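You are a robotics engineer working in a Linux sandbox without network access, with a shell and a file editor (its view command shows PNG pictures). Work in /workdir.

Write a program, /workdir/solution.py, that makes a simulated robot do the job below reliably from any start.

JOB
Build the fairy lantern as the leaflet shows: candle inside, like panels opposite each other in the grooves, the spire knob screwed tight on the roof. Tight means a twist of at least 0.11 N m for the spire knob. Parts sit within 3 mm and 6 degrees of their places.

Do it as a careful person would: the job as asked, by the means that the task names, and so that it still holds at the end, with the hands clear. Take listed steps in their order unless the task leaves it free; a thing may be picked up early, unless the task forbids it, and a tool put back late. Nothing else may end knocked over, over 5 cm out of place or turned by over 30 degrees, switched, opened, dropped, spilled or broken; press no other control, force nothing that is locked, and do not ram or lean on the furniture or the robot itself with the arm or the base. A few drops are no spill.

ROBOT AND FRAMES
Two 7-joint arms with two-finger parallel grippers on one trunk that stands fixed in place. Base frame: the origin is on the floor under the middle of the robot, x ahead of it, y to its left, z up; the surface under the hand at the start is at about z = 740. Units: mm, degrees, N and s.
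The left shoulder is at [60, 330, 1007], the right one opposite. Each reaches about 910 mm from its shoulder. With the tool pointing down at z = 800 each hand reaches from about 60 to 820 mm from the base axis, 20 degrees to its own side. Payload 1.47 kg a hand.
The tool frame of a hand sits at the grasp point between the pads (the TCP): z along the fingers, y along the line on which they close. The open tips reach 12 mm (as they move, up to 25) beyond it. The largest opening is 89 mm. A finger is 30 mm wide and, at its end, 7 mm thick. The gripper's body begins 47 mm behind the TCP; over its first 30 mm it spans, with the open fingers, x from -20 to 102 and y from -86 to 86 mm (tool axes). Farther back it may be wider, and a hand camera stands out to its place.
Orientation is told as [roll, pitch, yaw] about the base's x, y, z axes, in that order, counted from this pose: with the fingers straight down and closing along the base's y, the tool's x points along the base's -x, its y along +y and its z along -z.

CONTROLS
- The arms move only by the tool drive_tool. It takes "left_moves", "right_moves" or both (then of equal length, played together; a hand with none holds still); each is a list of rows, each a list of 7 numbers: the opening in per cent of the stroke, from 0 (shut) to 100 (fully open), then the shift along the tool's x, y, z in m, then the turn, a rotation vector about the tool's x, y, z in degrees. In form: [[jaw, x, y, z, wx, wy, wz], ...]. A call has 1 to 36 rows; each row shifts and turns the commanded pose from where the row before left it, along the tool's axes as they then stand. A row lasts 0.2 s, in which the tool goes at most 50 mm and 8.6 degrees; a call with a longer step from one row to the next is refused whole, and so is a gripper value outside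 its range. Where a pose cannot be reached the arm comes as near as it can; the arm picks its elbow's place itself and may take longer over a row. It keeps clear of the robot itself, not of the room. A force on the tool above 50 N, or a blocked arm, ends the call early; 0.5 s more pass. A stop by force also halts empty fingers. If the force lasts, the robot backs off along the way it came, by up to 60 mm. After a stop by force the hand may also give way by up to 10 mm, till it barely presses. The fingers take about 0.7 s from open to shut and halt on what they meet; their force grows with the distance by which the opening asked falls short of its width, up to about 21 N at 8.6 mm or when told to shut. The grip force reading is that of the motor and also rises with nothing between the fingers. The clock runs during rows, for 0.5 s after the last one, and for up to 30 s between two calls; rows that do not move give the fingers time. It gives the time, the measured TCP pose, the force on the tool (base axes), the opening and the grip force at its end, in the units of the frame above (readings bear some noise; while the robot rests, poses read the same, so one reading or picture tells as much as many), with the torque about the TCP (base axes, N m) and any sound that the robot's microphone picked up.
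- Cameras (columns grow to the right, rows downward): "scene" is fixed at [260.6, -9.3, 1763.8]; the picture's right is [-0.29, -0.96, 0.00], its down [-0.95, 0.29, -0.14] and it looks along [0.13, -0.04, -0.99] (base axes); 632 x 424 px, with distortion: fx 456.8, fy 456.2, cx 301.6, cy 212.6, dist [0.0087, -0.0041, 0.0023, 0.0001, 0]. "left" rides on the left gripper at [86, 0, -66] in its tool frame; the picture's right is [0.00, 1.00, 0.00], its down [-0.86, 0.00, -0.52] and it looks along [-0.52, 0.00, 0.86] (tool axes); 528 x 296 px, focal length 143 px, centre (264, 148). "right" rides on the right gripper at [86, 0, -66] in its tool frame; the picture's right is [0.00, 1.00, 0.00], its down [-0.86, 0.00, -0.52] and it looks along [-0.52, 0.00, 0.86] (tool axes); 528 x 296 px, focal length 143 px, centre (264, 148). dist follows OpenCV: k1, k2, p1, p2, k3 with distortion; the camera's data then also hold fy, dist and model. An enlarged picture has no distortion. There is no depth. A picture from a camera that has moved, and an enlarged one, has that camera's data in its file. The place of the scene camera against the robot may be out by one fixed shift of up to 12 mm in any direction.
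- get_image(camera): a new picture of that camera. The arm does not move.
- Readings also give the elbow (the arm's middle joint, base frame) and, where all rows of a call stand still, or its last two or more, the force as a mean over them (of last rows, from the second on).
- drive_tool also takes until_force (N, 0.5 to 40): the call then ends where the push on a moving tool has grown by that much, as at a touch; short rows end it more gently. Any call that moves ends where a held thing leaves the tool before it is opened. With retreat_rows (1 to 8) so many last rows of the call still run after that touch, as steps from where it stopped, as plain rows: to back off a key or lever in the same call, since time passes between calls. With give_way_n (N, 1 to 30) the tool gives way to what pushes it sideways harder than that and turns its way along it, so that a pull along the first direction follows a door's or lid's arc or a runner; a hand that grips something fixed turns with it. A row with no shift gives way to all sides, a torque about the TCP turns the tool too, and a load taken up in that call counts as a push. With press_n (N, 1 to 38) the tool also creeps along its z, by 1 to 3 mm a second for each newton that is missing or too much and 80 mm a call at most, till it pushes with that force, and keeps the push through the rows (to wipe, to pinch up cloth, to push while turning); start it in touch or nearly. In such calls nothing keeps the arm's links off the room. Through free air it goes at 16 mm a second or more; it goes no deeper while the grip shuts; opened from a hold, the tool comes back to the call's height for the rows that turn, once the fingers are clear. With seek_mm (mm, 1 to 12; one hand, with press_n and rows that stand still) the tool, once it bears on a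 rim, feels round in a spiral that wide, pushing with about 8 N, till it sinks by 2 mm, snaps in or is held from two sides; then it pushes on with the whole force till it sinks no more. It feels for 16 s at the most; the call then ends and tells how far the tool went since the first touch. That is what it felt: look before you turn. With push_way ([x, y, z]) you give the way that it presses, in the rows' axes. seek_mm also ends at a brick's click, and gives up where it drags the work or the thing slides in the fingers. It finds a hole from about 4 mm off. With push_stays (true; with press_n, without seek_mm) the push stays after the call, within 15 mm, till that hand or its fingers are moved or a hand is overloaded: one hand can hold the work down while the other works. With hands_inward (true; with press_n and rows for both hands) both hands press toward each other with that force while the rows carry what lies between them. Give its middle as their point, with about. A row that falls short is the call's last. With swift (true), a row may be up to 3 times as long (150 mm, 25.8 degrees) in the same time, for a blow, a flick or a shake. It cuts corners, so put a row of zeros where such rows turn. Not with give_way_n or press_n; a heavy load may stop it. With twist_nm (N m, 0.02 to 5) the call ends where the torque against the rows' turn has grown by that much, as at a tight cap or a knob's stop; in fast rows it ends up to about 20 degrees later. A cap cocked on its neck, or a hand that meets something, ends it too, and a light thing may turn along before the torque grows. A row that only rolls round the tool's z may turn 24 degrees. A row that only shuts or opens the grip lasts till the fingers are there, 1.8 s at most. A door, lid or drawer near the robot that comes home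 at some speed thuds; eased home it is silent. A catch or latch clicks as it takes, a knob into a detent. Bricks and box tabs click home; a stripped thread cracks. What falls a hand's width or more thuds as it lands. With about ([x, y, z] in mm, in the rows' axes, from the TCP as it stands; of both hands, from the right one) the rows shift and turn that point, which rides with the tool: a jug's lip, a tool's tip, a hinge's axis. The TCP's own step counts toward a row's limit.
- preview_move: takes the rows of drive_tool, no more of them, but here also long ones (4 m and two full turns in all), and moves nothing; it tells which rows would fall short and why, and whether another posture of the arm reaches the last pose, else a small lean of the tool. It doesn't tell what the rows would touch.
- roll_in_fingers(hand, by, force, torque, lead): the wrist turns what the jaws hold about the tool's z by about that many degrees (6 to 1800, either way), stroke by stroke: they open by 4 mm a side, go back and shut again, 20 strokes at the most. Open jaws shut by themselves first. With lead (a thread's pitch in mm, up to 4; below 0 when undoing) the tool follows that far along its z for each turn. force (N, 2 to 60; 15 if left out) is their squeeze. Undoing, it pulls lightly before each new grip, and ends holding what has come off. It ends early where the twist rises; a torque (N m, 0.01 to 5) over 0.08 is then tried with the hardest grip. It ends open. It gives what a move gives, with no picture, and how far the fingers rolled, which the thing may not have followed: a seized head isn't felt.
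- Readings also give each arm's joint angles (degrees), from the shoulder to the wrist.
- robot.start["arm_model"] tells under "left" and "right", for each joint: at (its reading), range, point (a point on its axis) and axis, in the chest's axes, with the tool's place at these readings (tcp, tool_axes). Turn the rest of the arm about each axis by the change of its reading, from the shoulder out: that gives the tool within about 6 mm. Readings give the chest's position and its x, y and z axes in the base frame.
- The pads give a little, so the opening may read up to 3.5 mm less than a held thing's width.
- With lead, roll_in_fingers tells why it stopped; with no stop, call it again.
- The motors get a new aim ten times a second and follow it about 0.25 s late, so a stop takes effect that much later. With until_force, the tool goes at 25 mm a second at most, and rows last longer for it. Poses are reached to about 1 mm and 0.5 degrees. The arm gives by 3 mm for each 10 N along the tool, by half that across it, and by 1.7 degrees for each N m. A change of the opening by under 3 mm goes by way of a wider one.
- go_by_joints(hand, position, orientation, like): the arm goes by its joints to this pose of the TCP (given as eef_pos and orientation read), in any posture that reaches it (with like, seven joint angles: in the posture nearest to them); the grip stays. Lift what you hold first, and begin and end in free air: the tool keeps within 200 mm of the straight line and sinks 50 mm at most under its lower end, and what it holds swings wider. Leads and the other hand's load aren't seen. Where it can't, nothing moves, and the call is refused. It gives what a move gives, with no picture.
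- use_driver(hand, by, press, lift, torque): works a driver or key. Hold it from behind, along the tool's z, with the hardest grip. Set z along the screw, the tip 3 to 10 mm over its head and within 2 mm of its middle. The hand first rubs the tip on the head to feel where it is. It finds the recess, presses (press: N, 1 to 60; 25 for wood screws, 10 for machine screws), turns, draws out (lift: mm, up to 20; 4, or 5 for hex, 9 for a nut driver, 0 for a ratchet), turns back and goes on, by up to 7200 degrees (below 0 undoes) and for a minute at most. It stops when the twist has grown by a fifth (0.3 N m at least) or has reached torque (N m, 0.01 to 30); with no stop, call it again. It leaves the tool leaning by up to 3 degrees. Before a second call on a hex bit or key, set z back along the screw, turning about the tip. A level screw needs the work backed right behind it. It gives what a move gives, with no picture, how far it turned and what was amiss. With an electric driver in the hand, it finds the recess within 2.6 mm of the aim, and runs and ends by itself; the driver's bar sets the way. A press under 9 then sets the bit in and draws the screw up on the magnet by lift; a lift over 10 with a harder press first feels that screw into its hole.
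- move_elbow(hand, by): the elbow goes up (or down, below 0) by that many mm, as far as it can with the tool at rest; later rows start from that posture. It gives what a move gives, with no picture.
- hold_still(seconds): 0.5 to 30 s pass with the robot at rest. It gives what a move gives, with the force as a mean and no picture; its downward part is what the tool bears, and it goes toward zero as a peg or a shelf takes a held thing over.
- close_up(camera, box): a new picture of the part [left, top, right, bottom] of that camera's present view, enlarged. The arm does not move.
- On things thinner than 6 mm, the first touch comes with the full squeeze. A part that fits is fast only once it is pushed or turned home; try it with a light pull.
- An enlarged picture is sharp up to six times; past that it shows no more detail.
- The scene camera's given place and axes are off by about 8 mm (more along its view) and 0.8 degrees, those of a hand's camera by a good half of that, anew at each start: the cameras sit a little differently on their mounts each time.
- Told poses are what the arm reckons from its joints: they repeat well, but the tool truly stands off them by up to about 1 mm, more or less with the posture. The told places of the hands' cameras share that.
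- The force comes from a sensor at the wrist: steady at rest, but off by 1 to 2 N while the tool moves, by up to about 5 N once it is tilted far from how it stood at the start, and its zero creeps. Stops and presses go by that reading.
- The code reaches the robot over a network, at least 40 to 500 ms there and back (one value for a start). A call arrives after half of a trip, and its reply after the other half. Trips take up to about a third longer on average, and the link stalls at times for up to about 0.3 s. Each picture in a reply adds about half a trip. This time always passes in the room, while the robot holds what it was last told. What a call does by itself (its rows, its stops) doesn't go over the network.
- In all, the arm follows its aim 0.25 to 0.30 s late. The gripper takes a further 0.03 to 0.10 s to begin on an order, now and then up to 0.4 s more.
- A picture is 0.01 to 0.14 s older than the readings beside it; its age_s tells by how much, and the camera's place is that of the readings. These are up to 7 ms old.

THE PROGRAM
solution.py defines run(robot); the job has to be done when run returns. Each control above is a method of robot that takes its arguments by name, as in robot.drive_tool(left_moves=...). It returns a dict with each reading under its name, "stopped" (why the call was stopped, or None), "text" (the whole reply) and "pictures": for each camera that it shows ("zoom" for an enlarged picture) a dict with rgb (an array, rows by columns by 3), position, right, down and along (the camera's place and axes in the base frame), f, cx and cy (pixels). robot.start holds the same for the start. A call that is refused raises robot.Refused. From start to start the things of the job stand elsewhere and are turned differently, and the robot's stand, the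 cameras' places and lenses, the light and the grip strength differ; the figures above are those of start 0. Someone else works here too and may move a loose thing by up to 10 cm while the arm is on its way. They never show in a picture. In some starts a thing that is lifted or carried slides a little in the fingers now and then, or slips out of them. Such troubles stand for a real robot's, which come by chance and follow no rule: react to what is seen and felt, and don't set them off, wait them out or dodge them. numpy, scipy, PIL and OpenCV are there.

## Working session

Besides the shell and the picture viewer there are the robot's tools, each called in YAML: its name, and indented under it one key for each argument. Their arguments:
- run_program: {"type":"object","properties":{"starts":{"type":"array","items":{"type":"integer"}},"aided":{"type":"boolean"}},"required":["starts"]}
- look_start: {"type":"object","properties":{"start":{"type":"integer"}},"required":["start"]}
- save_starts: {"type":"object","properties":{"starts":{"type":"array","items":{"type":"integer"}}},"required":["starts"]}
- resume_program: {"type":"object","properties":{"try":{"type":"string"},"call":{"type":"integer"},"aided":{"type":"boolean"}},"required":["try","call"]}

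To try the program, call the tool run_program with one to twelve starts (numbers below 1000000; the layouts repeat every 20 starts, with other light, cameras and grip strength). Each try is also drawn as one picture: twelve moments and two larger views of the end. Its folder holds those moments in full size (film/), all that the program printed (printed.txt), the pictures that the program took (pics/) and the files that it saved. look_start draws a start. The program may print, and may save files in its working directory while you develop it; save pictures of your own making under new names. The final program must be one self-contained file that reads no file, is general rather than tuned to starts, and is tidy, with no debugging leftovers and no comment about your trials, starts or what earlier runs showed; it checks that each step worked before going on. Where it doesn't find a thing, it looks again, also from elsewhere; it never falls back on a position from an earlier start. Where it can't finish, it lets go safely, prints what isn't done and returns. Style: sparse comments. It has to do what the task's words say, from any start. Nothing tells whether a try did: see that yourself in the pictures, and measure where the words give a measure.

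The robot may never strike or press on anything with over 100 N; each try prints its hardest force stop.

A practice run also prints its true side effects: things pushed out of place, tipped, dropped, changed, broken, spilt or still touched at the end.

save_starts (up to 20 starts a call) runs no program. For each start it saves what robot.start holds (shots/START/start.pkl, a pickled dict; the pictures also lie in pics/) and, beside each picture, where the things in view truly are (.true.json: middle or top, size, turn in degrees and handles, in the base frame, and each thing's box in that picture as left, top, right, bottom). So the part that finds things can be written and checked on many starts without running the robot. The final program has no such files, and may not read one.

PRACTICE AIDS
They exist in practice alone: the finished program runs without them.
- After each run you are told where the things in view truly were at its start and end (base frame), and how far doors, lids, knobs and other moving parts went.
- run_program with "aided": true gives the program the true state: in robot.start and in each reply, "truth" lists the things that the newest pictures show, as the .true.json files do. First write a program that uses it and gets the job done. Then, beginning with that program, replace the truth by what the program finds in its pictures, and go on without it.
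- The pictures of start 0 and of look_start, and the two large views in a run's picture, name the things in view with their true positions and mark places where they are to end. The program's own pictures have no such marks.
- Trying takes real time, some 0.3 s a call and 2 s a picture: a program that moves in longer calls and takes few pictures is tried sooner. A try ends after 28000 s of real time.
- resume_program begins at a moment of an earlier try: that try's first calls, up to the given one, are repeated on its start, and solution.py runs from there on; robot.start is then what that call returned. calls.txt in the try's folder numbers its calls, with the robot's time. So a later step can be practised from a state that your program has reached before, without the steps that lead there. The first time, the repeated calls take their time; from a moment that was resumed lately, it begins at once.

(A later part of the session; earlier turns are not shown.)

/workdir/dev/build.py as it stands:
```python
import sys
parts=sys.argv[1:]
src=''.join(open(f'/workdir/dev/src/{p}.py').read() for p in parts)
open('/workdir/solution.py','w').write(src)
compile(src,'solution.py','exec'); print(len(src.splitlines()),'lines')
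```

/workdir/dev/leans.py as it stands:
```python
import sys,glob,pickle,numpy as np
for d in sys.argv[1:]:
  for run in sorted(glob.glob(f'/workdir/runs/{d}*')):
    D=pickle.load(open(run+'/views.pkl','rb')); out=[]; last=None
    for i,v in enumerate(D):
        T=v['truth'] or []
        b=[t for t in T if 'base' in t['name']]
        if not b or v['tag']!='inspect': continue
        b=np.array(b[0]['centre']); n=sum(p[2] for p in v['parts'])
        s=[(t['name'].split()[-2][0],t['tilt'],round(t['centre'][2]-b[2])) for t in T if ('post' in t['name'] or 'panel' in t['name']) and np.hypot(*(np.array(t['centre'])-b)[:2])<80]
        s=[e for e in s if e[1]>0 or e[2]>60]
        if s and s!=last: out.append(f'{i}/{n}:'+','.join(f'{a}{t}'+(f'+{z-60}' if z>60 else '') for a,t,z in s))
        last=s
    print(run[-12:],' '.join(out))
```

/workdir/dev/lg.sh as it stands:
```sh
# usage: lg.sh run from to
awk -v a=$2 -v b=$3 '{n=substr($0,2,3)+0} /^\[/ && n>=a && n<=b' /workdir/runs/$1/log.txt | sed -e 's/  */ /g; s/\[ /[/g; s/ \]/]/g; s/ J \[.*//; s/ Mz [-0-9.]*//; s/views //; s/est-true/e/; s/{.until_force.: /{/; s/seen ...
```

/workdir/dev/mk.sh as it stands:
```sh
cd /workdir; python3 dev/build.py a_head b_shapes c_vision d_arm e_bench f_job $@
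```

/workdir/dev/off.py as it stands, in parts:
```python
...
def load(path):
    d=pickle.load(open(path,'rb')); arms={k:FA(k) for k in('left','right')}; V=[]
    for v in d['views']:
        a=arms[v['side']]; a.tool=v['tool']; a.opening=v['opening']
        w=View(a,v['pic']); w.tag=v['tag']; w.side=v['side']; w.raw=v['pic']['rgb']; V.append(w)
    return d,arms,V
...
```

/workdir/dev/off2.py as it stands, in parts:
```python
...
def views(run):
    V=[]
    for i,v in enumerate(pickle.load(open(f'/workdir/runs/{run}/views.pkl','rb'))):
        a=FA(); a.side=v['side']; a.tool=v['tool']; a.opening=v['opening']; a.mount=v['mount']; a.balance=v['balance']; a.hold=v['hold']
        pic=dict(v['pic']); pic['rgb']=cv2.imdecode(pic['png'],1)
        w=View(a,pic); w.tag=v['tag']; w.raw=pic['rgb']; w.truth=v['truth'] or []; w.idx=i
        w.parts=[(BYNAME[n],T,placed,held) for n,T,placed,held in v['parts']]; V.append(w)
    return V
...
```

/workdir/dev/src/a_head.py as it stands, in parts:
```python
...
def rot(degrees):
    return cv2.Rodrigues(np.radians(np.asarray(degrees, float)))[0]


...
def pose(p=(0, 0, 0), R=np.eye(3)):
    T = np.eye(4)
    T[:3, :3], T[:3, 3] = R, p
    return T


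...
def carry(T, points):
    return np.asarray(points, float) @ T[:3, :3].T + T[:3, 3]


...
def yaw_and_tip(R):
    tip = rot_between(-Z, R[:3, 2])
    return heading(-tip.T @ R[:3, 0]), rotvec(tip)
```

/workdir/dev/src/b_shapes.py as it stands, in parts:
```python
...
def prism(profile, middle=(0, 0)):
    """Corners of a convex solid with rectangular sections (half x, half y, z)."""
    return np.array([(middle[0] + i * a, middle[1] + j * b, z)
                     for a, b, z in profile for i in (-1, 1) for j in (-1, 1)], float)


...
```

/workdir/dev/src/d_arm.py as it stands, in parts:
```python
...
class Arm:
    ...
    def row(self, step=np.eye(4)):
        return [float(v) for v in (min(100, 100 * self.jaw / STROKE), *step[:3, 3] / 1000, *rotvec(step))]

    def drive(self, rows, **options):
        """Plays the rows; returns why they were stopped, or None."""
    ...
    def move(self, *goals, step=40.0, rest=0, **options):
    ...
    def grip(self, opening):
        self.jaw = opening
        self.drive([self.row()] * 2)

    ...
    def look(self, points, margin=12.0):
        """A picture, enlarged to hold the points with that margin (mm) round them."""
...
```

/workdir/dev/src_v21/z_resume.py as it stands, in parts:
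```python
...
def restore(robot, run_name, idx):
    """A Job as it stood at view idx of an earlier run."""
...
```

run_program:
  starts: [514,517,518,519,506,512,516]
  aided: true

```text
start 514: the program ran to its end; ended at 792 s after 367 calls; force stops 0; side effects: none; picture: runs/027_start514/film.png
truly, at the start (base frame, mm): electric candle middle [296.0, -220.0, 777.0], turned -30.0 degrees; grooved post middle [330.0, 45.0, 813.0], turned -90.0 degrees; grooved post middle [400.0, 45.0, 813.0], turned -90.0 degrees; grooved post middle [470.0, 45.0, 813.0], turned -90.0 degrees; grooved post middle [540.0, 45.0, 813.0], turned -90.0 degrees; moon panel middle [327.0, 147.0, 803.0], turned -90.0 degrees; star panel middle [397.0, 147.0, 803.0], turned -90.0 degrees; moon panel middle [537.0, 147.0, 803.0], turned -90.0 degrees; star panel middle [467.0, 147.0, 803.0], turned -90.0 degrees; lantern roof middle [457.0, -302.0, 785.0], turned 47.0 degrees; spire knob middle [292.0, -307.0, 770.0], turned 121.0 degrees; lantern base middle [445.0, -115.0, 761.0], turned -90.0 degrees; lantern project board middle [435.0, -115.0, 754.0], turned -90.0 degrees; purple t-shirt middle [625.0, 394.0, 775.0], its own corners (two of the hem, then the upper outer ends) [[668.0, 394.0, 745.0], [625.0, 410.0, 745.0], [576.0, 474.0, 745.0], [636.0, 288.0, 747.0]], the middle of its top edge [574.0, 370.0, 745.0], 20% lying open; shirt basket middle [620.0, 390.0, 765.0], turned -90.0 degrees
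truly, at the end (base frame, mm): electric candle middle [445.0, -115.0, 791.0], turned 180.0 degrees; grooved post middle [403.0, -71.0, 821.0], turned -90.0 degrees; grooved post middle [402.0, -158.0, 821.0], turned 1.0 degrees; grooved post middle [489.0, -72.0, 821.0], turned -90.0 degrees; grooved post middle [488.0, -158.0, 821.0], turned 180.0 degrees; moon panel middle [403.0, -114.0, 820.0], turned -90.0 degrees; star panel middle [445.0, -158.0, 820.0], turned 0.0 degrees; moon panel middle [489.0, -114.0, 820.0], turned -90.0 degrees; star panel middle [446.0, -71.0, 820.0], turned 0.0 degrees; lantern roof middle [446.0, -114.0, 905.0], turned -90.0 degrees; spire knob middle [446.0, -114.0, 950.0], turned -114.0 degrees; green t-shirt middle [616.0, -624.0, 775.0], its own corners (two of the hem, then the upper outer ends) [[572.0, -624.0, 745.0], [615.0, -640.0, 745.0], [664.0, -704.0, 745.0], [605.0, -518.0, 747.0]], the middle of its top edge [666.0, -599.0, 745.0], 20% lying open; shirt basket middle [620.0, -620.0, 765.0], turned -90.0 degrees; purple t-shirt middle [625.0, 394.0, 775.0], its own corners (two of the hem, then the upper outer ends) [[668.0, 394.0, 745.0], [625.0, 410.0, 745.0], [576.0, 474.0, 745.0], [636.0, 288.0, 747.0]], the middle of its top edge [574.0, 370.0, 745.0], 20% lying open
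The lantern is built.
t 792 calls 367 cpu 71

start 517: the program ran to its end; ended at 854 s after 384 calls; force stops 0; side effects: none; picture: runs/027_start517/film.png
truly, at the start (base frame, mm): electric candle middle [501.0, -67.0, 777.0], turned 91.0 degrees; grooved post middle [330.0, 195.0, 813.0], turned -90.0 degrees; grooved post middle [400.0, 195.0, 813.0], turned -90.0 degrees; grooved post middle [470.0, 195.0, 813.0], turned -90.0 degrees; grooved post middle [540.0, 195.0, 813.0], turned -90.0 degrees; moon panel middle [327.0, 297.0, 803.0], turned -90.0 degrees; star panel middle [397.0, 297.0, 803.0], turned -90.0 degrees; moon panel middle [537.0, 297.0, 803.0], turned -90.0 degrees; star panel middle [467.0, 297.0, 803.0], turned -90.0 degrees; lantern roof middle [454.0, -170.0, 785.0], turned -81.0 degrees; spire knob middle [352.0, -92.0, 770.0], turned -147.0 degrees; lantern base middle [445.0, 35.0, 761.0], turned -90.0 degrees; lantern project board middle [435.0, 35.0, 754.0], turned -90.0 degrees; purple t-shirt middle [625.0, 544.0, 775.0], its own corners (two of the hem, then the upper outer ends) [[668.0, 544.0, 745.0], [625.0, 560.0, 745.0], [576.0, 624.0, 745.0], [636.0, 438.0, 747.0]], the middle of its top edge [575.0, 519.0, 745.0], 20% lying open; shirt basket middle [620.0, 540.0, 765.0], turned -90.0 degrees; lantern leaflet middle [729.0, 86.0, 873.0], turned -90.0 degrees
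truly, at the end (base frame, mm): electric candle middle [445.0, 34.0, 791.0], turned 1.0 degrees; grooved post middle [403.0, 78.0, 821.0], turned 0.0 degrees; grooved post middle [489.0, 77.0, 821.0], turned -90.0 degrees; grooved post middle [488.0, -8.0, 821.0], turned 90.0 degrees; grooved post middle [402.0, -8.0, 821.0], turned 0.0 degrees; moon panel middle [489.0, 34.0, 820.0], turned -90.0 degrees; star panel middle [447.0, 78.0, 820.0], turned 0.0 degrees; moon panel middle [402.0, 36.0, 820.0], turned -90.0 degrees; star panel middle [445.0, -8.0, 820.0], turned 0.0 degrees; lantern roof middle [445.0, 35.0, 905.0], turned -91.0 degrees; spire knob middle [445.0, 35.0, 950.0], turned 85.0 degrees; green t-shirt middle [615.0, -474.0, 775.0], its own corners (two of the hem, then the upper outer ends) [[572.0, -474.0, 745.0], [615.0, -490.0, 745.0], [664.0, -554.0, 745.0], [604.0, -368.0, 747.0]], the middle of its top edge [665.0, -449.0, 745.0], 20% lying open; shirt basket middle [620.0, -470.0, 765.0], turned -90.0 degrees; purple t-shirt middle [625.0, 544.0, 775.0], its own corners (two of the hem, then the upper outer ends) [[668.0, 544.0, 745.0], [625.0, 560.0, 745.0], [576.0, 624.0, 745.0], [636.0, 438.0, 747.0]], the middle of its top edge [575.0, 519.0, 745.0], 20% lying open; shirt basket middle [620.0, 540.0, 765.0], turned -90.0 degrees
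The lantern is built.
t 854 calls 384 cpu 77

start 518: the program ran to its end; ended at 802 s after 371 calls; force stops 0; side effects: none; picture: runs/027_start518/film.png
truly, at the start (base frame, mm): electric candle middle [388.0, 34.0, 777.0], turned -39.0 degrees; grooved post middle [430.0, 145.0, 813.0], turned -90.0 degrees; grooved post middle [500.0, 145.0, 813.0], turned -90.0 degrees; grooved post middle [570.0, 145.0, 813.0], turned -90.0 degrees; grooved post middle [640.0, 145.0, 813.0], turned -90.0 degrees; moon panel middle [427.0, 247.0, 803.0], turned -90.0 degrees; star panel middle [497.0, 247.0, 803.0], turned -90.0 degrees; moon panel middle [637.0, 247.0, 803.0], turned -90.0 degrees; star panel middle [567.0, 247.0, 803.0], turned -90.0 degrees; lantern roof middle [474.0, -182.0, 785.0], turned 30.0 degrees; spire knob middle [436.0, -298.0, 770.0], turned -106.0 degrees; lantern base middle [545.0, -15.0, 761.0], turned -90.0 degrees; lantern project board middle [535.0, -15.0, 754.0], turned -90.0 degrees
truly, at the end (base frame, mm): electric candle middle [545.0, -14.0, 791.0], turned -129.0 degrees; grooved post middle [589.0, 28.0, 821.0], turned -90.0 degrees; grooved post middle [588.0, -58.0, 821.0], turned 90.0 degrees; grooved post middle [502.0, -58.0, 821.0], turned 0.0 degrees; grooved post middle [503.0, 28.0, 821.0], turned -90.0 degrees; moon panel middle [502.0, -14.0, 820.0], turned -90.0 degrees; star panel middle [546.0, 28.0, 820.0], turned 0.0 degrees; moon panel middle [589.0, -16.0, 820.0], turned 90.0 degrees; star panel middle [545.0, -58.0, 820.0], turned 0.0 degrees; lantern roof middle [546.0, -14.0, 905.0], turned -1.0 degrees; spire knob middle [546.0, -14.0, 950.0], turned 18.0 degrees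; green t-shirt middle [716.0, -524.0, 775.0], its own corners (two of the hem, then the upper outer ends) [[672.0, -524.0, 745.0], [715.0, -540.0, 745.0], [764.0, -604.0, 745.0], [705.0, -418.0, 747.0]], the middle of its top edge [766.0, -499.0, 745.0], 20% lying open; shirt basket middle [720.0, -520.0, 765.0], turned -90.0 degrees; purple t-shirt middle [725.0, 494.0, 775.0], its own corners (two of the hem, then the upper outer ends) [[768.0, 494.0, 745.0], [725.0, 510.0, 745.0], [676.0, 574.0, 745.0], [735.0, 388.0, 747.0]], the middle of its top edge [674.0, 470.0, 745.0], 20% lying open
The lantern is built.
t 802 calls 371 cpu 73

start 519: the program ran to its end; ended at 953 s after 372 calls; force stops 0; side effects: none; picture: runs/027_start519/film.png
truly, at the start (base frame, mm): electric candle middle [381.0, 83.0, 777.0], turned 179.0 degrees; grooved post middle [380.0, 145.0, 813.0], turned -90.0 degrees; grooved post middle [450.0, 145.0, 813.0], turned -90.0 degrees; grooved post middle [520.0, 145.0, 813.0], turned -90.0 degrees; grooved post middle [590.0, 145.0, 813.0], turned -90.0 degrees; moon panel middle [377.0, 247.0, 803.0], turned -90.0 degrees; star panel middle [447.0, 247.0, 803.0], turned -90.0 degrees; moon panel middle [587.0, 247.0, 803.0], turned -90.0 degrees; star panel middle [517.0, 247.0, 803.0], turned -90.0 degrees; lantern roof middle [484.0, -274.0, 785.0], turned -7.0 degrees; spire knob middle [446.0, -145.0, 770.0], turned -179.0 degrees; lantern base middle [495.0, -15.0, 761.0], turned -90.0 degrees; purple t-shirt middle [675.0, 494.0, 775.0], its own corners (two of the hem, then the upper outer ends) [[718.0, 494.0, 745.0], [675.0, 510.0, 745.0], [626.0, 574.0, 745.0], [686.0, 388.0, 747.0]],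 the middle of its top edge [625.0, 469.0, 745.0], 20% lying open; shirt basket middle [670.0, 490.0, 765.0], turned -90.0 degrees; lantern project board middle [485.0, -15.0, 754.0], turned -90.0 degrees
truly, at the end (base frame, mm): electric candle middle [495.0, -16.0, 791.0], turned -91.0 degrees; grooved post middle [538.0, -58.0, 821.0], turned 91.0 degrees; grooved post middle [452.0, -58.0, 821.0], turned 0.0 degrees; grooved post middle [452.0, 28.0, 821.0], turned -89.0 degrees; grooved post middle [538.0, 28.0, 821.0], turned -90.0 degrees; moon panel middle [539.0, -16.0, 820.0], turned 90.0 degrees; star panel middle [496.0, 28.0, 820.0], turned 0.0 degrees; moon panel middle [452.0, -14.0, 820.0], turned -90.0 degrees; star panel middle [495.0, -58.0, 820.0], turned 0.0 degrees; lantern roof middle [495.0, -15.0, 905.0], turned -91.0 degrees; spire knob middle [495.0, -15.0, 950.0], turned 103.0 degrees; green t-shirt middle [665.0, -524.0, 775.0], its own corners (two of the hem, then the upper outer ends) [[622.0, -524.0, 745.0], [665.0, -540.0, 745.0], [714.0, -604.0, 745.0], [654.0, -418.0, 747.0]], the middle of its top edge [715.0, -499.0, 745.0], 20% lying open; shirt basket middle [670.0, -520.0, 765.0], turned -90.0 degrees; purple t-shirt middle [675.0, 494.0, 775.0], its own corners (two of the hem, then the upper outer ends) [[718.0, 494.0, 745.0], [675.0, 510.0, 745.0], [626.0, 574.0, 745.0], [686.0, 388.0, 747.0]], the middle of its top edge [625.0, 469.0, 745.0], 20% lying open; shirt basket middle [670.0, 490.0, 765.0], turned -90.0 degrees
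The lantern is built.
t 953 calls 372 cpu 77

start 506: the program ran to its end; ended at 973 s after 421 calls; force stops 0; side effects: none; picture: runs/027_start506/film.png
truly, at the start (base frame, mm): electric candle middle [172.0, 216.0, 758.0], turned 83.0 degrees; grooved post middle [280.0, 245.0, 813.0], turned -90.0 degrees; grooved post middle [350.0, 245.0, 813.0], turned -90.0 degrees; grooved post middle [420.0, 245.0, 813.0], turned -90.0 degrees; grooved post middle [490.0, 245.0, 813.0], turned -90.0 degrees; moon panel middle [277.0, 347.0, 803.0], turned -90.0 degrees; star panel middle [347.0, 347.0, 803.0], turned -90.0 degrees; moon panel middle [487.0, 347.0, 803.0], turned -90.0 degrees; star panel middle [417.0, 347.0, 803.0], turned -90.0 degrees; lantern roof middle [471.0, -150.0, 785.0], turned 126.0 degrees; spire knob middle [206.0, 141.0, 762.0], turned -121.0 degrees; green t-shirt middle [565.0, -424.0, 775.0], its own corners (two of the hem, then the upper outer ends) [[522.0, -424.0, 745.0], [565.0, -440.0, 745.0], [614.0, -504.0, 745.0], [554.0, -318.0, 747.0]], the middle of its top edge [615.0, -399.0, 745.0], 20% lying open; shirt basket middle [570.0, -420.0, 765.0], turned -90.0 degrees; folded teal t-shirt middle [830.0, -380.0, 771.0], turned -89.0 degrees; folded teal t-shirt middle [840.0, -376.0, 750.0], turned -91.0 degrees; lantern leaflet middle [700.0, 10.0, 873.0], turned -82.0 degrees
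truly, at the end (base frame, mm): grooved post middle [352.0, 128.0, 821.0], turned -90.0 degrees; grooved post middle [439.0, 128.0, 821.0], turned -89.0 degrees; grooved post middle [352.0, 42.0, 821.0], turned 0.0 degrees; grooved post middle [438.0, 42.0, 821.0], turned 90.0 degrees; moon panel middle [351.0, 85.0, 820.0], turned -90.0 degrees; star panel middle [396.0, 128.0, 820.0], turned 0.0 degrees; moon panel middle [439.0, 84.0, 820.0], turned -90.0 degrees; star panel middle [394.0, 42.0, 820.0], turned 0.0 degrees; lantern roof middle [395.0, 85.0, 905.0], turned -1.0 degrees; spire knob middle [395.0, 85.0, 950.0], turned 133.0 degrees; green t-shirt middle [565.0, -424.0, 775.0], its own corners (two of the hem, then the upper outer ends) [[522.0, -424.0, 745.0], [565.0, -440.0, 745.0], [614.0, -504.0, 745.0], [554.0, -318.0, 747.0]], the middle of its top edge [615.0, -399.0, 745.0], 20% lying open; purple t-shirt middle [575.0, 594.0, 775.0], its own corners (two of the hem, then the upper outer ends) [[618.0, 594.0, 745.0], [575.0, 610.0, 745.0], [526.0, 674.0, 745.0], [586.0, 488.0, 747.0]], the middle of its top edge [525.0, 569.0, 745.0], 20% lying open; shirt basket middle [570.0, -420.0, 765.0], turned -90.0 degrees; shirt basket middle [570.0, 590.0, 765.0], turned -90.0 degrees; folded teal t-shirt middle [830.0, -380.0, 771.0], turned -89.0 degrees
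Trying again: the right arm does not reach its goal.
The lantern is built.
t 973 calls 421 cpu 99

start 512: the program ran to its end; ended at 799 s after 385 calls; force stops 0; side effects: none; picture: runs/027_start512/film.png
truly, at the start (base frame, mm): electric candle middle [327.0, 103.0, 758.0], turned -88.0 degrees; grooved post middle [430.0, 95.0, 813.0], turned -90.0 degrees; grooved post middle [500.0, 95.0, 813.0], turned -90.0 degrees; grooved post middle [570.0, 95.0, 813.0], turned -90.0 degrees; grooved post middle [640.0, 95.0, 813.0], turned -90.0 degrees; moon panel middle [427.0, 197.0, 803.0], turned -90.0 degrees; star panel middle [497.0, 197.0, 803.0], turned -90.0 degrees; moon panel middle [637.0, 197.0, 803.0], turned -90.0 degrees; star panel middle [567.0, 197.0, 803.0], turned -90.0 degrees; lantern roof middle [580.0, -340.0, 785.0], turned 175.0 degrees; spire knob middle [652.0, -152.0, 770.0], turned -128.0 degrees; lantern base middle [545.0, -65.0, 761.0], turned -90.0 degrees; lantern project board middle [535.0, -65.0, 754.0], turned -90.0 degrees
truly, at the end (base frame, mm): electric candle middle [544.0, -64.0, 791.0], turned 115.0 degrees; grooved post middle [588.0, -108.0, 821.0], turned 90.0 degrees; grooved post middle [502.0, -108.0, 821.0], turned 1.0 degrees; grooved post middle [502.0, -21.0, 821.0], turned -90.0 degrees; grooved post middle [588.0, -22.0, 821.0], turned -90.0 degrees; moon panel middle [502.0, -64.0, 820.0], turned -90.0 degrees; star panel middle [546.0, -21.0, 820.0], turned 0.0 degrees; moon panel middle [589.0, -64.0, 820.0], turned 90.0 degrees; star panel middle [545.0, -108.0, 820.0], turned 0.0 degrees; lantern roof middle [545.0, -64.0, 905.0], turned 89.0 degrees; spire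 knob middle [545.0, -64.0, 950.0], turned 112.0 degrees; green t-shirt middle [716.0, -574.0, 775.0], its own corners (two of the hem, then the upper outer ends) [[672.0, -574.0, 745.0], [715.0, -590.0, 745.0], [764.0, -654.0, 745.0], [705.0, -468.0, 747.0]], the middle of its top edge [766.0, -549.0, 745.0], 20% lying open; shirt basket middle [720.0, -570.0, 765.0], turned -90.0 degrees
The lantern is built.
t 799 calls 385 cpu 75

start 516: the program ran to its end; ended at 925 s after 407 calls; force stops 0; side effects: none; picture: runs/027_start516/film.png
truly, at the start (base frame, mm): electric candle middle [327.0, -96.0, 758.0], turned -87.0 degrees; grooved post middle [430.0, 45.0, 813.0], turned -90.0 degrees; grooved post middle [500.0, 45.0, 813.0], turned -90.0 degrees; grooved post middle [570.0, 45.0, 813.0], turned -90.0 degrees; grooved post middle [640.0, 45.0, 813.0], turned -90.0 degrees; moon panel middle [427.0, 147.0, 803.0], turned -90.0 degrees; star panel middle [497.0, 147.0, 803.0], turned -90.0 degrees; moon panel middle [637.0, 147.0, 803.0], turned -90.0 degrees; star panel middle [567.0, 147.0, 803.0], turned -90.0 degrees; lantern roof middle [621.0, -359.0, 785.0], turned -116.0 degrees; spire knob middle [356.0, -260.0, 762.0], turned -95.0 degrees; purple t-shirt middle [725.0, 394.0, 775.0], its own corners (two of the hem, then the upper outer ends) [[768.0, 394.0, 745.0], [725.0, 410.0, 745.0], [676.0, 474.0, 745.0], [736.0, 288.0, 747.0]], the middle of its top edge [674.0, 370.0, 745.0], 20% lying open; lantern base middle [545.0, -115.0, 761.0], turned -90.0 degrees; shirt basket middle [720.0, 390.0, 765.0], turned -90.0 degrees; lantern project board middle [535.0, -115.0, 754.0], turned -90.0 degrees; lantern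 leaflet middle [838.0, -204.0, 873.0], turned -96.0 degrees
truly, at the end (base frame, mm): grooved post middle [588.0, -159.0, 821.0], turned 90.0 degrees; grooved post middle [589.0, -72.0, 821.0], turned -91.0 degrees; grooved post middle [502.0, -158.0, 821.0], turned -1.0 degrees; grooved post middle [502.0, -72.0, 821.0], turned -91.0 degrees; star panel middle [546.0, -72.0, 820.0], turned 0.0 degrees; moon panel middle [502.0, -114.0, 820.0], turned -90.0 degrees; star panel middle [545.0, -159.0, 820.0], turned 0.0 degrees; lantern roof middle [546.0, -115.0, 905.0], turned 89.0 degrees; spire knob middle [546.0, -115.0, 950.0], turned 44.0 degrees; green t-shirt middle [716.0, -624.0, 775.0], its own corners (two of the hem, then the upper outer ends) [[672.0, -624.0, 745.0], [715.0, -640.0, 745.0], [764.0, -704.0, 745.0], [705.0, -518.0, 747.0]], the middle of its top edge [766.0, -599.0, 745.0], 20% lying open; shirt basket middle [720.0, -620.0, 765.0], turned -90.0 degrees
The lantern is built.
t 925 calls 407 cpu 87
```

```bash
cd /workdir; python3 dev/summ.py 027; python3 dev/leans.py 027; sh dev/lg.sh 027_start506 280 350 190 | grep -v "twist"; for r in runs/024* runs/027*; do echo ${r#runs/} $(grep "] twist" $r/log.txt | tail -7 | awk '{for(i=1;i<=NF;i++) if($i=="twist") printf "%s ", $(i+1)}'); done
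```

```text
== 027_start506 The lantern is built.
    cand/l/p110/c294 relay cand/l; post/l; post/l+p; post/l; post/r; moon/l; moon/l/p30/c64; star/l; star/l; roof/r; spir/r/p30/c110 relay
   [318 669] REFUSED go_by_joints it found no way there; nothing moved
   [319 673] MISSED [202.3 140. 848.3] yaw 8 right tcp [ 212.2 150.5 1004.3] yaw -35 tip [ 0.6 -3. ] w 47.1 F [-0.5 -0.6 0. ] Mz 0.0 J [ 57 4 17 106 -4 68 -70]
   [319 673] TROUBLE in cross : the right arm does not reach its goal
    spir/r/p-15/c113 relay
   [320 679] MISSED [ 212.2 150.5 1039.1] yaw -35 right tcp [ 212.8 151.4 1017.4] yaw -35 tip [ 0.5 -2.9] w 88.3 F [-0.6 -0.2 0. ] Mz 0.0 J [ 57 4 17 104 -4 71 -70]
    spir/r/p-15/c114 relay spir/l dz6; [419   966] 
== 027_start512 The lantern is built.
    cand/l/p70/c68 dz-3; post/l+p; post/l; post/l; post/l; moon/l; moon/l; star/l; star/l; roof/r; spir/r/c51 dz7; [383   792] 
== 027_start514 The lantern is built.
    cand/l; post/l+p; post/l; post/l+p; post/l+p; moon/l; moon/l; star/l; star/l; roof/r; spir/r/c72 dz6; [365   785] 
== 027_start516 The lantern is built.
    cand/l/p70/c60; post/r+p; post/l+p; post/l+p; post/l; moon/r; moon/l; star/r; star/l; roof/r; spir/r/p-30/c119 relay spir/r dz6; [406   918] 
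== 027_start517 The lantern is built.
    cand/l; post/l+p; post/l; post/l; post/l; moon/l; moon/l; star/l; star/l; roof/r; spir/l dz7; [383   847] 
== 027_start518 The lantern is built.
    cand/l; post/l; post/l; post/l+p; post/l+p; moon/l; moon/l; star/l; star/l; roof/l; spir/r dz6; [369   794] 
== 027_start519 The lantern is built.
    cand/l; post/l; post/l; post/l+p; post/l+p; moon/l sl6; moon/l dz2; star/l; star/l sl3 dz2; roof/r; spir/r dz6; [371   945] 
027_start506 
027_start512 
027_start514 
027_start516 
027_start517 
027_start518 
027_start519 
[287 596] fit base [77, 78] sc 0.80 [81 79] moved [-0.4 -0.1 -0 -0 0 -0.1] [394.5 85.4 761.1] lean 0.0 yaw -0.0 | e [-0.5 0.4 0.1] tilt 0 yaw -90.0
[287 596] fit star [77, 78] sc 0.74 [78 75] moved [0.5 0 -0 0.1 -0.5 0.1] [394.5 128.4 820.6] lean 0.5 yaw 90.1 | e [-1.5 0.4 0.6] tilt 0 yaw 0.0
[287 596] fit star [77, 78] sc 0.75 [76 78] moved [0.6 0.9 -0.1 0.8 -0.7 0.2] [393.7 128.5 820.5] lean 1.0 yaw 90.2 | e [-2.3 0.5 0.5] tilt 0 yaw 0.0
[287 596] inspect ok 
[287 596] plan roof cost 4.1 right at [471.3 -150.6 784.2] pitch 0 w 30 -> [0 0 120] 
[293 612] fit roof [79, 80] sc 0.87 [88 88] moved [-0.2 0.2 0.7 0.3 -0 0] [471.1 -150.6 784.9] lean 0.1 yaw 36.1 | e [0.1 -0.6 -0.1] tilt 0 yaw 126.0
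[293 612] plan roof cost 3.1 right at [471.1 -150.6 784.9] pitch 0 w 30 -> [0 0 120] 
[297 618] fit roof [79, 80, 81] sc 0.88 [88 88 89] moved [-0.1 -0.1 0 -0 0 0] [471.1 -150.7 784.9] lean 0.1 yaw 36.1 | e [0.1 -0.7 -0.1] tilt 0 yaw 126.0
[300 626] seize right tcp [471 -150.5 817.5] yaw -54 tip [0 0] w 30.0 F [-1.2 -0.7 4.1]
[303 633] track_load slid -0.3 [393.9 85.3 929] lean 0.1 yaw -89.8 | e [-0.1 -0.7 0] tilt 0 yaw 0.0 
[303 633] fit base [82] sc 0.74 [76] moved [1 -0.7 0.1 -0 0 -0.3] [395.5 84.7 761.2] lean 0.0 yaw -0.3 | e [0.5 -0.3 0.2] tilt 0 yaw -90.0
[305 637] drive 6 {6.0} STOPPED right tcp [395.6 85.2 937.4] yaw 180 tip [0 0] w 30.0 F [-0.7 0 0.5]
[305 637] put dz -0.0 right tcp [395.6 85.2 937.4] yaw 180 tip [0 0] w 30.0 F [-0.7 0 0.5]
[311 647] fit base [83, 84] sc 0.76 [77 76] moved [0.1 0.2 0.1 -0 0 0.1] [395.6 85 761.2] lean 0.0 yaw -0.2 | e [0.6 -0 0.2] tilt 0 yaw -90.0
[311 647] fit roof [83, 84] sc 0.75 [78 73] moved [-0.3 0.4 -0.1 0.1 0 -0.1] [395.3 85.4 905] lean 0.1 yaw -0.3 | e [0.3 -0.6 0] tilt 0 yaw 0.0
[311 647] fit roof [83, 84] sc 0.75 [78 73] moved [-0.4 0.5 -0.4 -0 0 -0.1] [395.2 85.4 904.8] lean 0.0 yaw -0.3 | e [0.2 -0.6 -0.2] tilt 0 yaw 0.0
[311 647] inspect ok 
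[311 647] plan spire knob cost 110.0 right at [205.2 140.9 762.1] pitch 30 w 27 relay -> [0 0 180] cpu 4.2
[316 663] fit spire knob [85, 86] sc 0.81 [84 84] moved [1.6 -0.5 -0.7 0.3 -0.1 0] [207 140.7 762.4] lean 34.3 yaw 6.0 | e [1 -0.3 0.4] tilt 35 yaw -121.0
[316 663] plan spire knob cost 109.3 right at [207 140.7 762.4] pitch 30 w 27 relay -> [0 0 180] cpu 3.9
[318 669] REFUSED go_by_joints it found no way there; nothing moved
[319 673] MISSED [202.3 140 848.3] yaw 8 right tcp [212.2 150.5 1004.3] yaw -35 tip [0.6 -3] w 47.1 F [-0.5 -0.6 0]
[319 673] TROUBLE in cross : the right arm does not reach its goal
[319 673] plan spire knob cost 112.7 right at [207 140.7 762.4] pitch -15 w 27 relay -> [0 0 180] cpu 4.8
[320 679] MISSED [212.2 150.5 1039.1] yaw -35 right tcp [212.8 151.4 1017.4] yaw -35 tip [0.5 -2.9] w 88.3 F [-0.6 -0.2 0]
[325 689] fit spire knob [87, 88] sc 0.81 [84 83] moved [0.4 0.2 -0.3 0.1 -0.1 -0] [206.8 140.4 761.9] lean 34.2 yaw -171.8 | e [0.8 -0.6 -0.1] tilt 35 yaw -121.0
[325 689] plan spire knob cost 113.6 right at [206.8 140.4 761.9] pitch -15 w 27 relay -> [0 0 180] cpu 4.8
[327 698] fit spire knob [87, 88, 89] sc 0.83 [84 83 87] moved [0 -0 0 -0 0.2 -0] [206.8 140.4 761.9] lean 34.3 yaw -172.1 | e [0.8 -0.6 -0.1] tilt 35 yaw -121.0
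[330 704] seize right tcp [204.3 140 773.5] yaw -172 tip [2.6 -18.9] w 26.0 F [-0.5 -0.5 0.3]
[333 716] drive 8 {4} STOPPED right tcp [390.8 -104.7 781.4] yaw 0 tip [0.1 -15.1] w 26.0 F [-0.4 -0.6 0.8]
[335 720] plan spire knob cost 27.2 left at [395.2 -104.7 770.4] pitch 0 w 27 -> [0 0 180] 
[343 738] fit spire knob [90, 91] sc 0.76 [79 80] moved [-1.1 0.3 -0 -0.1 -0.1 -0] [394.1 -104.4 770.4] lean 0.1 yaw 0.2 | e [-0.9 -0.4 0.4] tilt 0 yaw 46.0
[343 738] plan spire knob cost 26.2 left at [394.1 -104.4 770.4] pitch 0 w 27 -> [0 0 180] 
[345 744] fit spire knob [90, 91, 92] sc 0.77 [79 80 77] moved [-0.1 -0.1 0.1 -0.1 0.1 -0] [394 -104.4 770.5] lean 0.1 yaw -0.0 | e [-1 -0.4 0.5] tilt 0 yaw 46.0
[348 750] seize left tcp [393.5 -104.6 778.4] yaw -150 tip [0.2 0] w 26.0 F [-0.1 0.4 -0.5]
024_start502 0.10 0.12 0.10 0.07 0.04 0.14 0.19
024_start504 0.01 0.07 0.09 0.12 0.14 0.16 0.23
024_start507 0.01 0.03 0.08 0.12 0.14 0.16 0.20
024_start509 0.16 0.16 0.16 0.14 0.10 0.05 0.23
024_start510 -0.01 -0.01 0.03 0.10 0.12 0.13 0.26
024_start513 0.00 0.00 0.00 0.06 0.10 0.14 0.19
024_start514
024_start515 0.01 0.03 0.05 0.14 0.18 0.18 0.37
027_start506 0.01 0.02 0.01 0.07 0.12 0.16 0.20
027_start512 0.07 0.12 0.14 0.11 0.05 0.14 0.18
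027_start514 0.01 0.00 0.05 0.08 0.09 0.14 0.17
027_start516 0.00 0.00 0.00 0.08 0.10 0.14 0.19
027_start517 0.01 0.08 0.09 0.13 0.17 0.17 0.35
027_start518 0.02 0.01 0.07 0.13 0.14 0.17 0.18
027_start519 0.03 0.09 0.11 0.07 0.15 0.17 0.20
```

```bash
cd /workdir; for r in 024_start515 024_start509 027_start517 027_start512; do echo $r; grep "] twist" runs/$r/log.txt | tail -12 | sed -e 's/  */ /g; s/ J \[.*//' | cut -c1-130; done
```

```text
024_start515
[316 663] twist 0.01 right tcp [445.2 -14.9 964.1] yaw 9 tip [0. 0.] w 26.8 F [-0.2 0.7 0.8] Mz 0.01
[323 690] twist 0.04 right tcp [445.2 -14. 962.6] yaw 9 tip [-0.1 -0. ] w 26.8 F [0.1 0.8 0.8] Mz 0.04
[330 714] twist 0.02 right tcp [445.3 -14.8 962.7] yaw 9 tip [ 0.1 -0.2] w 26.5 F [-0.2 1.2 0.7] Mz 0.02
[337 740] twist 0.01 right tcp [445.6 -14.1 960.8] yaw 9 tip [-0.2 -0. ] w 26.0 F [0.1 0.5 0.6] Mz 0.01
[344 768] twist 0.01 right tcp [445.2 -14.4 959.7] yaw 9 tip [0.2 0. ] w 26.0 F [0.1 0.3 0.5] Mz 0.01
[351 798] twist 0.01 right tcp [445.2 -14.9 960.3] yaw 9 tip [0.1 0. ] w 26.0 F [0. 1.5 0.6] Mz 0.01
[358 826] twist 0.03 right tcp [444.8 -13.6 957.7] yaw 10 tip [-0.2 0.1] w 26.0 F [0.6 0.7 1. ] Mz 0.03
[361 830] twist 0.05 right tcp [445.4 -14.5 957.8] yaw -51 tip [0.3 0.1] w 26.0 F [0.4 0.6 1.4] Mz 0.05
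[363 833] twist 0.14 right tcp [445.2 -14.4 957.9] yaw -55 tip [0. 0.] w 26.0 F [0.3 0.9 0.6] Mz 0.14
[365 835] twist 0.18 right tcp [445.1 -14.3 957.9] yaw -58 tip [-0.1 0.1] w 26.0 F [0.5 0.7 0.7] Mz 0.18
[367 838] twist 0.18 right tcp [445.1 -14.3 957.9] yaw -63 tip [-0. 0.1] w 26.0 F [0.6 0.8 0.7] Mz 0.18
[369 840] twist 0.37 right tcp [445.1 -14.3 958.1] yaw -66 tip [0. 0.] w 26.5 F [0.2 1.1 0.7] Mz 0.37
024_start509
[374 847] twist -0.01 left tcp [444.3 -14.6 958.7] yaw -72 tip [-0. 0.1] w 26.9 F [ 1.1 -0.2 0.5] Mz -0.01
[381 874] twist 0.01 left tcp [444.8 -14.9 958.8] yaw -72 tip [-0.1 0.2] w 26.9 F [ 0.5 -0.5 0.3] Mz 0.01
[384 880] twist 0.09 left tcp [445.1 -15.7 959.1] yaw -129 tip [0.1 0.1] w 26.9 F [0.8 0.2 3.7] Mz 0.09
[386 882] twist 0.12 left tcp [445.2 -16.1 959.1] yaw -133 tip [0.1 0.1] w 26.9 F [0.5 0.4 4. ] Mz 0.12
[388 884] twist 0.13 left tcp [445.1 -15.7 959.1] yaw -137 tip [0.1 0.1] w 26.9 F [ 0.3 -0.4 4.2] Mz 0.13
[390 887] twist 0.16 left tcp [445.3 -16. 959.1] yaw -141 tip [0.1 0.1] w 26.9 F [1. 0.3 4.1] Mz 0.16
[392 889] twist 0.16 left tcp [445.5 -15.2 959.1] yaw -145 tip [0.1 0.1] w 26.9 F [ 0.8 -0.1 3.7] Mz 0.16
[394 891] twist 0.16 left tcp [445.2 -15.4 958.9] yaw -149 tip [-0.1 -0.1] w 26.9 F [1.4 0.1 3. ] Mz 0.16
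[396 894] twist 0.14 left tcp [444.7 -15.7 958.7] yaw -153 tip [-0.1 -0. ] w 26.9 F [ 0.9 -0.3 2.4] Mz 0.14
[398 896] twist 0.10 left tcp [444.3 -15.8 958.4] yaw -157 tip [-0.1 -0. ] w 26.9 F [ 0.7 -0.1 2.9] Mz 0.1
[400 898] twist 0.05 left tcp [444.7 -15.5 958.1] yaw -161 tip [-0.1 -0. ] w 26.4 F [ 0.9 -0.1 2.9] Mz 0.05
[402 901] twist 0.23 left tcp [445.1 -15.8 958.4] yaw -165 tip [-0.1 -0. ] w 25.9 F [ 0.7 -0.2 3. ] Mz 0.23
027_start517
[324 676] twist 0.02 left tcp [445.9 34.8 962.9] yaw -68 tip [ 0.1 -0.2] w 26.9 F [ 0.3 0.3 -0.1] Mz 0.02
[331 703] twist 0.01 left tcp [446.6 35.3 961. ] yaw -67 tip [-0.1 -0.3] w 26.9 F [-0.1 -0.1 -0.1] Mz 0.01
[338 732] twist 0.02 left tcp [446.6 35.4 961.5] yaw -67 tip [-0.3 -0. ] w 26.3 F [-0.3 -0.1 -0.1] Mz 0.02
[345 754] twist 0.01 left tcp [446.2 34.9 959.5] yaw -67 tip [0.2 0.1] w 26.0 F [0.2 0.4 0. ] Mz 0.01
[352 783] twist 0.00 left tcp [446.3 35.2 959.8] yaw -68 tip [0.1 0. ] w 26.0 F [-0.1 0. 0. ] Mz 0.0
[359 812] twist 0.01 left tcp [446.2 35.1 958.2] yaw -67 tip [0. 0.] w 26.0 F [ 0. 0.3 -0.1] Mz 0.01
[362 817] twist 0.08 left tcp [446.3 35. 958.2] yaw -125 tip [0.1 0.1] w 26.0 F [0.1 0.2 2.8] Mz 0.08
[364 819] twist 0.09 left tcp [446.4 35. 958.3] yaw -129 tip [0.1 0.1] w 26.0 F [0.1 0.4 2.3] Mz 0.09
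[366 821] twist 0.13 left tcp [446.4 35. 958.3] yaw -133 tip [0.1 0.1] w 26.0 F [0.3 0.3 2.3] Mz 0.13
[368 824] twist 0.17 left tcp [446.5 35. 958.2] yaw -137 tip [0.2 0.1] w 26.0 F [0.2 0.8 2.5] Mz 0.17
[370 826] twist 0.17 left tcp [446.5 34.9 958.2] yaw -141 tip [0.2 0. ] w 26.0 F [0. 0.2 2.6] Mz 0.17
[372 828] twist 0.35 left tcp [446.7 34.9 958.1] yaw -145 tip [ 0.1 -0. ] w 26.3 F [0.3 0.5 2.4] Mz 0.35
027_start512
[338 696] twist -0.01 right tcp [546.7 -65. 960.8] yaw -1 tip [-0.2 0.2] w 26.8 F [-0.5 -0.1 0.1] Mz -0.01
[345 718] twist -0.01 right tcp [546.2 -64.5 961.1] yaw -2 tip [-0.2 0.1] w 26.8 F [-0.5 0.3 0. ] Mz -0.01
[352 741] twist 0.00 right tcp [547.3 -65.2 958.8] yaw -1 tip [0.2 0.1] w 26.8 F [-0.4 0.8 0. ] Mz 0.0
[359 764] twist -0.01 right tcp [547.3 -65.2 959.4] yaw -2 tip [0. 0.1] w 26.8 F [-0.2 0.6 -0.1] Mz -0.01
[362 768] twist 0.05 right tcp [547. -64.7 959.4] yaw -58 tip [ 0.1 -0.2] w 26.8 F [-0.4 -0.1 3.1] Mz 0.05
[364 770] twist 0.07 right tcp [547.4 -64. 959.6] yaw -62 tip [ 0.1 -0.2] w 26.8 F [-0.5 0. 3.2] Mz 0.07
[366 772] twist 0.12 right tcp [546.7 -64.2 959.5] yaw -66 tip [0. 0.] w 26.8 F [-0.5 0.1 3.2] Mz 0.12
[368 774] twist 0.14 right tcp [547. -64.1 959.5] yaw -70 tip [-0.1 -0.1] w 26.8 F [-0.6 -0.1 3.2] Mz 0.14
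[370 776] twist 0.11 right tcp [547.1 -63.8 959.3] yaw -74 tip [-0. -0.2] w 26.8 F [-0.6 -0.5 3. ] Mz 0.11
[372 779] twist 0.05 right tcp [546.8 -64.2 959.1] yaw -78 tip [ 0. -0.2] w 26.4 F [-0.4 -0.1 2.9] Mz 0.05
[374 781] twist 0.14 right tcp [546.6 -64.1 959.1] yaw -82 tip [ 0. -0.1] w 26.0 F [0. 0.2 2.8] Mz 0.14
[376 783] twist 0.18 right tcp [547.1 -64.4 959.1] yaw -86 tip [ 0. -0.2] w 26.0 F [-0.3 0.3 3.2] Mz 0.18
```

```bash
cd /workdir; grep "] twist" runs/027_start514/log.txt | tail -6 | sed -e 's/  */ /g; s/ J \[.*//' | cut -c1-130; tail -n +354 runs/027_start514/calls.txt | head -8; cat > dev/src/z_exp.py <<'EOF'

def _run(robot):
    J = restore(robot, '027_start514', -1); arm = J.arms[1]; arm.jaw = 0
    def show(tag):
        arm.drive([arm.row()] * 3); m = arm.moment[2]
        arm.look(carry(arm.tool, prism([(90, 90, 100)])))
        print(tag, f'tool {yaw_and_tip(arm.tool)[0]:.1f} Mz {m} w {arm.opening}', [(t['name'][-4:], t['yaw']) for t in STATE['truth'] if t['name'][-4:] in ('knob', 'roof', 'base')])
    show('held'); arm.grip(41); show('open'); arm.grip(0); show('shut')
    for k in range(14):
        arm.move(arm.aim @ pose(R=rot(-Z * 3))); show(k)
EOF
sh dev/mk.sh z_debug z_resume z_exp
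```

```text
[347 761] twist 0.00 right tcp [ 447.8 -114.4 959. ] yaw -1 tip [ 0.1 -0. ] w 26.0 F [ 0.7 -0.2 -0.2] Mz 0.0
[350 766] twist 0.05 right tcp [ 447.7 -113.7 958.8] yaw -57 tip [0.1 0.1] w 26.0 F [ 0. -0.7 3.8] Mz 0.05
[352 768] twist 0.08 right tcp [ 447.7 -113.9 958.9] yaw -61 tip [0.1 0. ] w 26.0 F [ 0. -0.5 3.5] Mz 0.08
[354 770] twist 0.09 right tcp [ 447.4 -114.2 958.9] yaw -65 tip [0.1 0. ] w 26.0 F [ 0.1 -0.1 3.2] Mz 0.09
[356 773] twist 0.14 right tcp [ 447.2 -113.6 958.9] yaw -69 tip [ 0. -0.1] w 26.0 F [-0.4 -0.7 3.8] Mz 0.14
[358 775] twist 0.17 right tcp [ 446.9 -113.9 959.1] yaw -72 tip [ 0. -0.1] w 26.0 F [ 0.1 -0.4 3.6] Mz 0.17
354 770.5 s drive_tool
355 771.4 s drive_tool
356 772.7 s drive_tool
357 773.6 s drive_tool
358 774.9 s drive_tool
359 775.7 s drive_tool
360 777.0 s drive_tool
361 778.7 s drive_tool
1676 lines
```

resume_program:
  try: "027_start514"
  call: 359
  aided: true

```text
start 514: the program ran to its end; ended at 776 s after 0 calls; force stops 0; side effects: fl finial is still touched; picture: runs/028_start514/film.png
truly, at the start (base frame, mm): electric candle middle [296.0, -220.0, 777.0], turned -30.0 degrees; grooved post middle [330.0, 45.0, 813.0], turned -90.0 degrees; grooved post middle [400.0, 45.0, 813.0], turned -90.0 degrees; grooved post middle [470.0, 45.0, 813.0], turned -90.0 degrees; grooved post middle [540.0, 45.0, 813.0], turned -90.0 degrees; moon panel middle [327.0, 147.0, 803.0], turned -90.0 degrees; star panel middle [397.0, 147.0, 803.0], turned -90.0 degrees; moon panel middle [537.0, 147.0, 803.0], turned -90.0 degrees; star panel middle [467.0, 147.0, 803.0], turned -90.0 degrees; lantern roof middle [457.0, -302.0, 785.0], turned 47.0 degrees; spire knob middle [292.0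, -307.0, 770.0], turned 121.0 degrees; lantern base middle [445.0, -115.0, 761.0], turned -90.0 degrees; lantern project board middle [435.0, -115.0, 754.0], turned -90.0 degrees; purple t-shirt middle [625.0, 394.0, 775.0], its own corners (two of the hem, then the upper outer ends) [[668.0, 394.0, 745.0], [625.0, 410.0, 745.0], [576.0, 474.0, 745.0], [636.0, 288.0, 747.0]], the middle of its top edge [574.0, 370.0, 745.0], 20% lying open; shirt basket middle [620.0, 390.0, 765.0], turned -90.0 degrees
truly, at the end (base frame, mm): electric candle middle [445.0, -115.0, 791.0], turned 180.0 degrees; grooved post middle [402.0, -72.0, 821.0], turned -90.0 degrees; grooved post middle [403.0, -158.0, 821.0], turned 1.0 degrees; grooved post middle [489.0, -70.0, 821.0], turned -90.0 degrees; grooved post middle [490.0, -156.0, 821.0], turned 180.0 degrees; moon panel middle [403.0, -114.0, 821.0], turned -89.0 degrees; star panel middle [446.0, -157.0, 821.0], turned 1.0 degrees; moon panel middle [489.0, -113.0, 821.0], turned -89.0 degrees; star panel middle [446.0, -71.0, 821.0], turned 1.0 degrees; lantern roof middle [447.0, -113.0, 905.0], turned -88.0 degrees; spire knob middle [446.0, -112.0, 951.0], turned -112.0 degrees; lantern base middle [445.0, -115.0, 761.0], turned -90.0 degrees; lantern project board middle [435.0, -115.0, 754.0], turned -90.0 degrees; lantern leaflet middle [770.0, -72.0, 873.0], turned -84.0 degrees; purple t-shirt middle [625.0, 394.0, 775.0], its own corners (two of the hem, then the upper outer ends) [[668.0, 394.0, 745.0], [625.0, 410.0, 745.0], [576.0, 474.0, 745.0], [636.0, 288.0, 747.0]], the middle of its top edge [574.0, 370.0, 745.0], 20% lying open
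Traceback (most recent call last):
  File "solution.py", line 1636, in run
    try: _run(Spy(robot))
         ~~~~^^^^^^^^^^^^
  File "solution.py", line 1669, in _run
    J = restore(robot, '027_start514', -1); arm = J.arms[1]; arm.jaw = 0
  File "solution.py", line 1653, in restore
    last = [v for v in D[:idx + 1] if v['side'] == arm.side][-1]; arm.mount, arm.balance = last['mount'], last['balance']
           ~~~~~~~~~~~~~~~~~~~~~~~~~~~~~~~~~~~~~~~~~~~~~~~~~^^^^
IndexError: list index out of range

t 0 calls 0 cpu 1
```

```bash
cd /workdir; sed -i "s/'027_start514', -1/'027_start514', 80/" dev/src/z_exp.py; python3 -c "
import pickle; D=pickle.load(open('/workdir/runs/027_start514/views.pkl','rb')); print(len(D), [(i,d['tag'],d['side']) for i,d in enumerate(D)][-7:])"; sh dev/mk.sh z_debug z_resume z_exp
```

```text
88 [(81, 'inspect', 'right'), (82, 'examine', 'right'), (83, 'examine', 'right'), (84, 'fetch', 'right'), (85, 'put', 'right'), (86, 'inspect', 'right'), (87, 'inspect', 'right')]
1676 lines
```

resume_program:
  try: "027_start514"
  call: 359
  aided: true

```text
start 514: the program ran to its end; ended at 816 s after 50 calls; force stops 0; side effects: fl finial is still touched; picture: runs/029_start514/film.png
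truly, at the start (base frame, mm): electric candle middle [296.0, -220.0, 777.0], turned -30.0 degrees; grooved post middle [330.0, 45.0, 813.0], turned -90.0 degrees; grooved post middle [400.0, 45.0, 813.0], turned -90.0 degrees; grooved post middle [470.0, 45.0, 813.0], turned -90.0 degrees; grooved post middle [540.0, 45.0, 813.0], turned -90.0 degrees; moon panel middle [327.0, 147.0, 803.0], turned -90.0 degrees; star panel middle [397.0, 147.0, 803.0], turned -90.0 degrees; moon panel middle [537.0, 147.0, 803.0], turned -90.0 degrees; star panel middle [467.0, 147.0, 803.0], turned -90.0 degrees; lantern roof middle [457.0, -302.0, 785.0], turned 47.0 degrees; spire knob middle [292.0, -307.0, 770.0], turned 121.0 degrees; lantern base middle [445.0, -115.0, 761.0], turned -90.0 degrees; lantern project board middle [435.0, -115.0, 754.0], turned -90.0 degrees; purple t-shirt middle [625.0, 394.0, 775.0], its own corners (two of the hem, then the upper outer ends) [[668.0, 394.0, 745.0], [625.0, 410.0, 745.0], [576.0, 474.0, 745.0], [636.0, 288.0, 747.0]], the middle of its top edge [574.0, 370.0, 745.0], 20% lying open; shirt basket middle [620.0, 390.0, 765.0], turned -90.0 degrees
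truly, at the end (base frame, mm): grooved post middle [402.0, -72.0, 821.0], turned -89.0 degrees; grooved post middle [403.0, -158.0, 821.0], turned 1.0 degrees; grooved post middle [488.0, -71.0, 821.0], turned -90.0 degrees; moon panel middle [402.0, -115.0, 820.0], turned -89.0 degrees; star panel middle [445.0, -72.0, 820.0], turned 1.0 degrees; lantern roof middle [446.0, -114.0, 905.0], turned -88.0 degrees; spire knob middle [446.0, -114.0, 950.0], turned -72.0 degrees; lantern base middle [445.0, -115.0, 761.0], turned -90.0 degrees; lantern project board middle [435.0, -115.0, 754.0], turned -90.0 degrees; lantern leaflet middle [770.0, -72.0, 873.0], turned -84.0 degrees; purple t-shirt middle [625.0, 394.0, 775.0], its own corners (two of the hem, then the upper outer ends) [[668.0, 394.0, 745.0], [625.0, 410.0, 745.0], [576.0, 474.0, 745.0], [636.0, 288.0, 747.0]], the middle of its top edge [574.0, 370.0, 745.0], 20% lying open
held tool -67.0 Mz -0.06 w 26.0 [('roof', -88.0), ('knob', -112.0), ('base', -90.0)]
open tool -67.0 Mz 0.0 w 40.7 [('roof', -90.0), ('knob', -114.0), ('base', -90.0)]
shut tool -67.0 Mz 0.0 w 26.5 [('roof', -90.0), ('knob', -114.0), ('base', -90.0)]
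0 tool -64.0 Mz -0.1 w 26.5 [('roof', -87.0), ('knob', -111.0), ('base', -90.0)]
1 tool -61.2 Mz -0.15 w 26.5 [('roof', -87.0), ('knob', -108.0), ('base', -90.0)]
2 tool -58.2 Mz -0.15 w 26.5 [('roof', -86.0), ('knob', -105.0), ('base', -90.0)]
3 tool -55.1 Mz -0.14 w 26.5 [('roof', -86.0), ('knob', -102.0), ('base', -90.0)]
4 tool -52.2 Mz -0.08 w 26.5 [('roof', -86.0), ('knob', -99.0), ('base', -90.0)]
5 tool -49.3 Mz -0.08 w 26.5 [('roof', -86.0), ('knob', -96.0), ('base', -90.0)]
6 tool -46.2 Mz -0.05 w 26.5 [('roof', -86.0), ('knob', -93.0), ('base', -90.0)]
7 tool -42.9 Mz -0.03 w 26.5 [('roof', -87.0), ('knob', -90.0), ('base', -90.0)]
8 tool -39.8 Mz -0.02 w 26.5 [('roof', -87.0), ('knob', -87.0), ('base', -90.0)]
9 tool -37.1 Mz -0.02 w 26.5 [('roof', -88.0), ('knob', -84.0), ('base', -90.0)]
10 tool -34.0 Mz -0.03 w 26.5 [('roof', -88.0), ('knob', -81.0), ('base', -90.0)]
11 tool -30.9 Mz -0.01 w 26.5 [('roof', -88.0), ('knob', -78.0), ('base', -90.0)]
12 tool -27.8 Mz -0.03 w 26.5 [('roof', -88.0), ('knob', -75.0), ('base', -90.0)]
13 tool -25.1 Mz -0.02 w 26.5 [('roof', -88.0), ('knob', -72.0), ('base', -90.0)]
t 816 calls 50 cpu 1
```

```bash
cd /workdir; sed -i "s/rot(-Z \* 3)/rot(Z * 4)/; s/range(14)/range(22)/" dev/src/z_exp.py; sh dev/mk.sh z_debug z_resume z_exp
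```

```text
1676 lines
```

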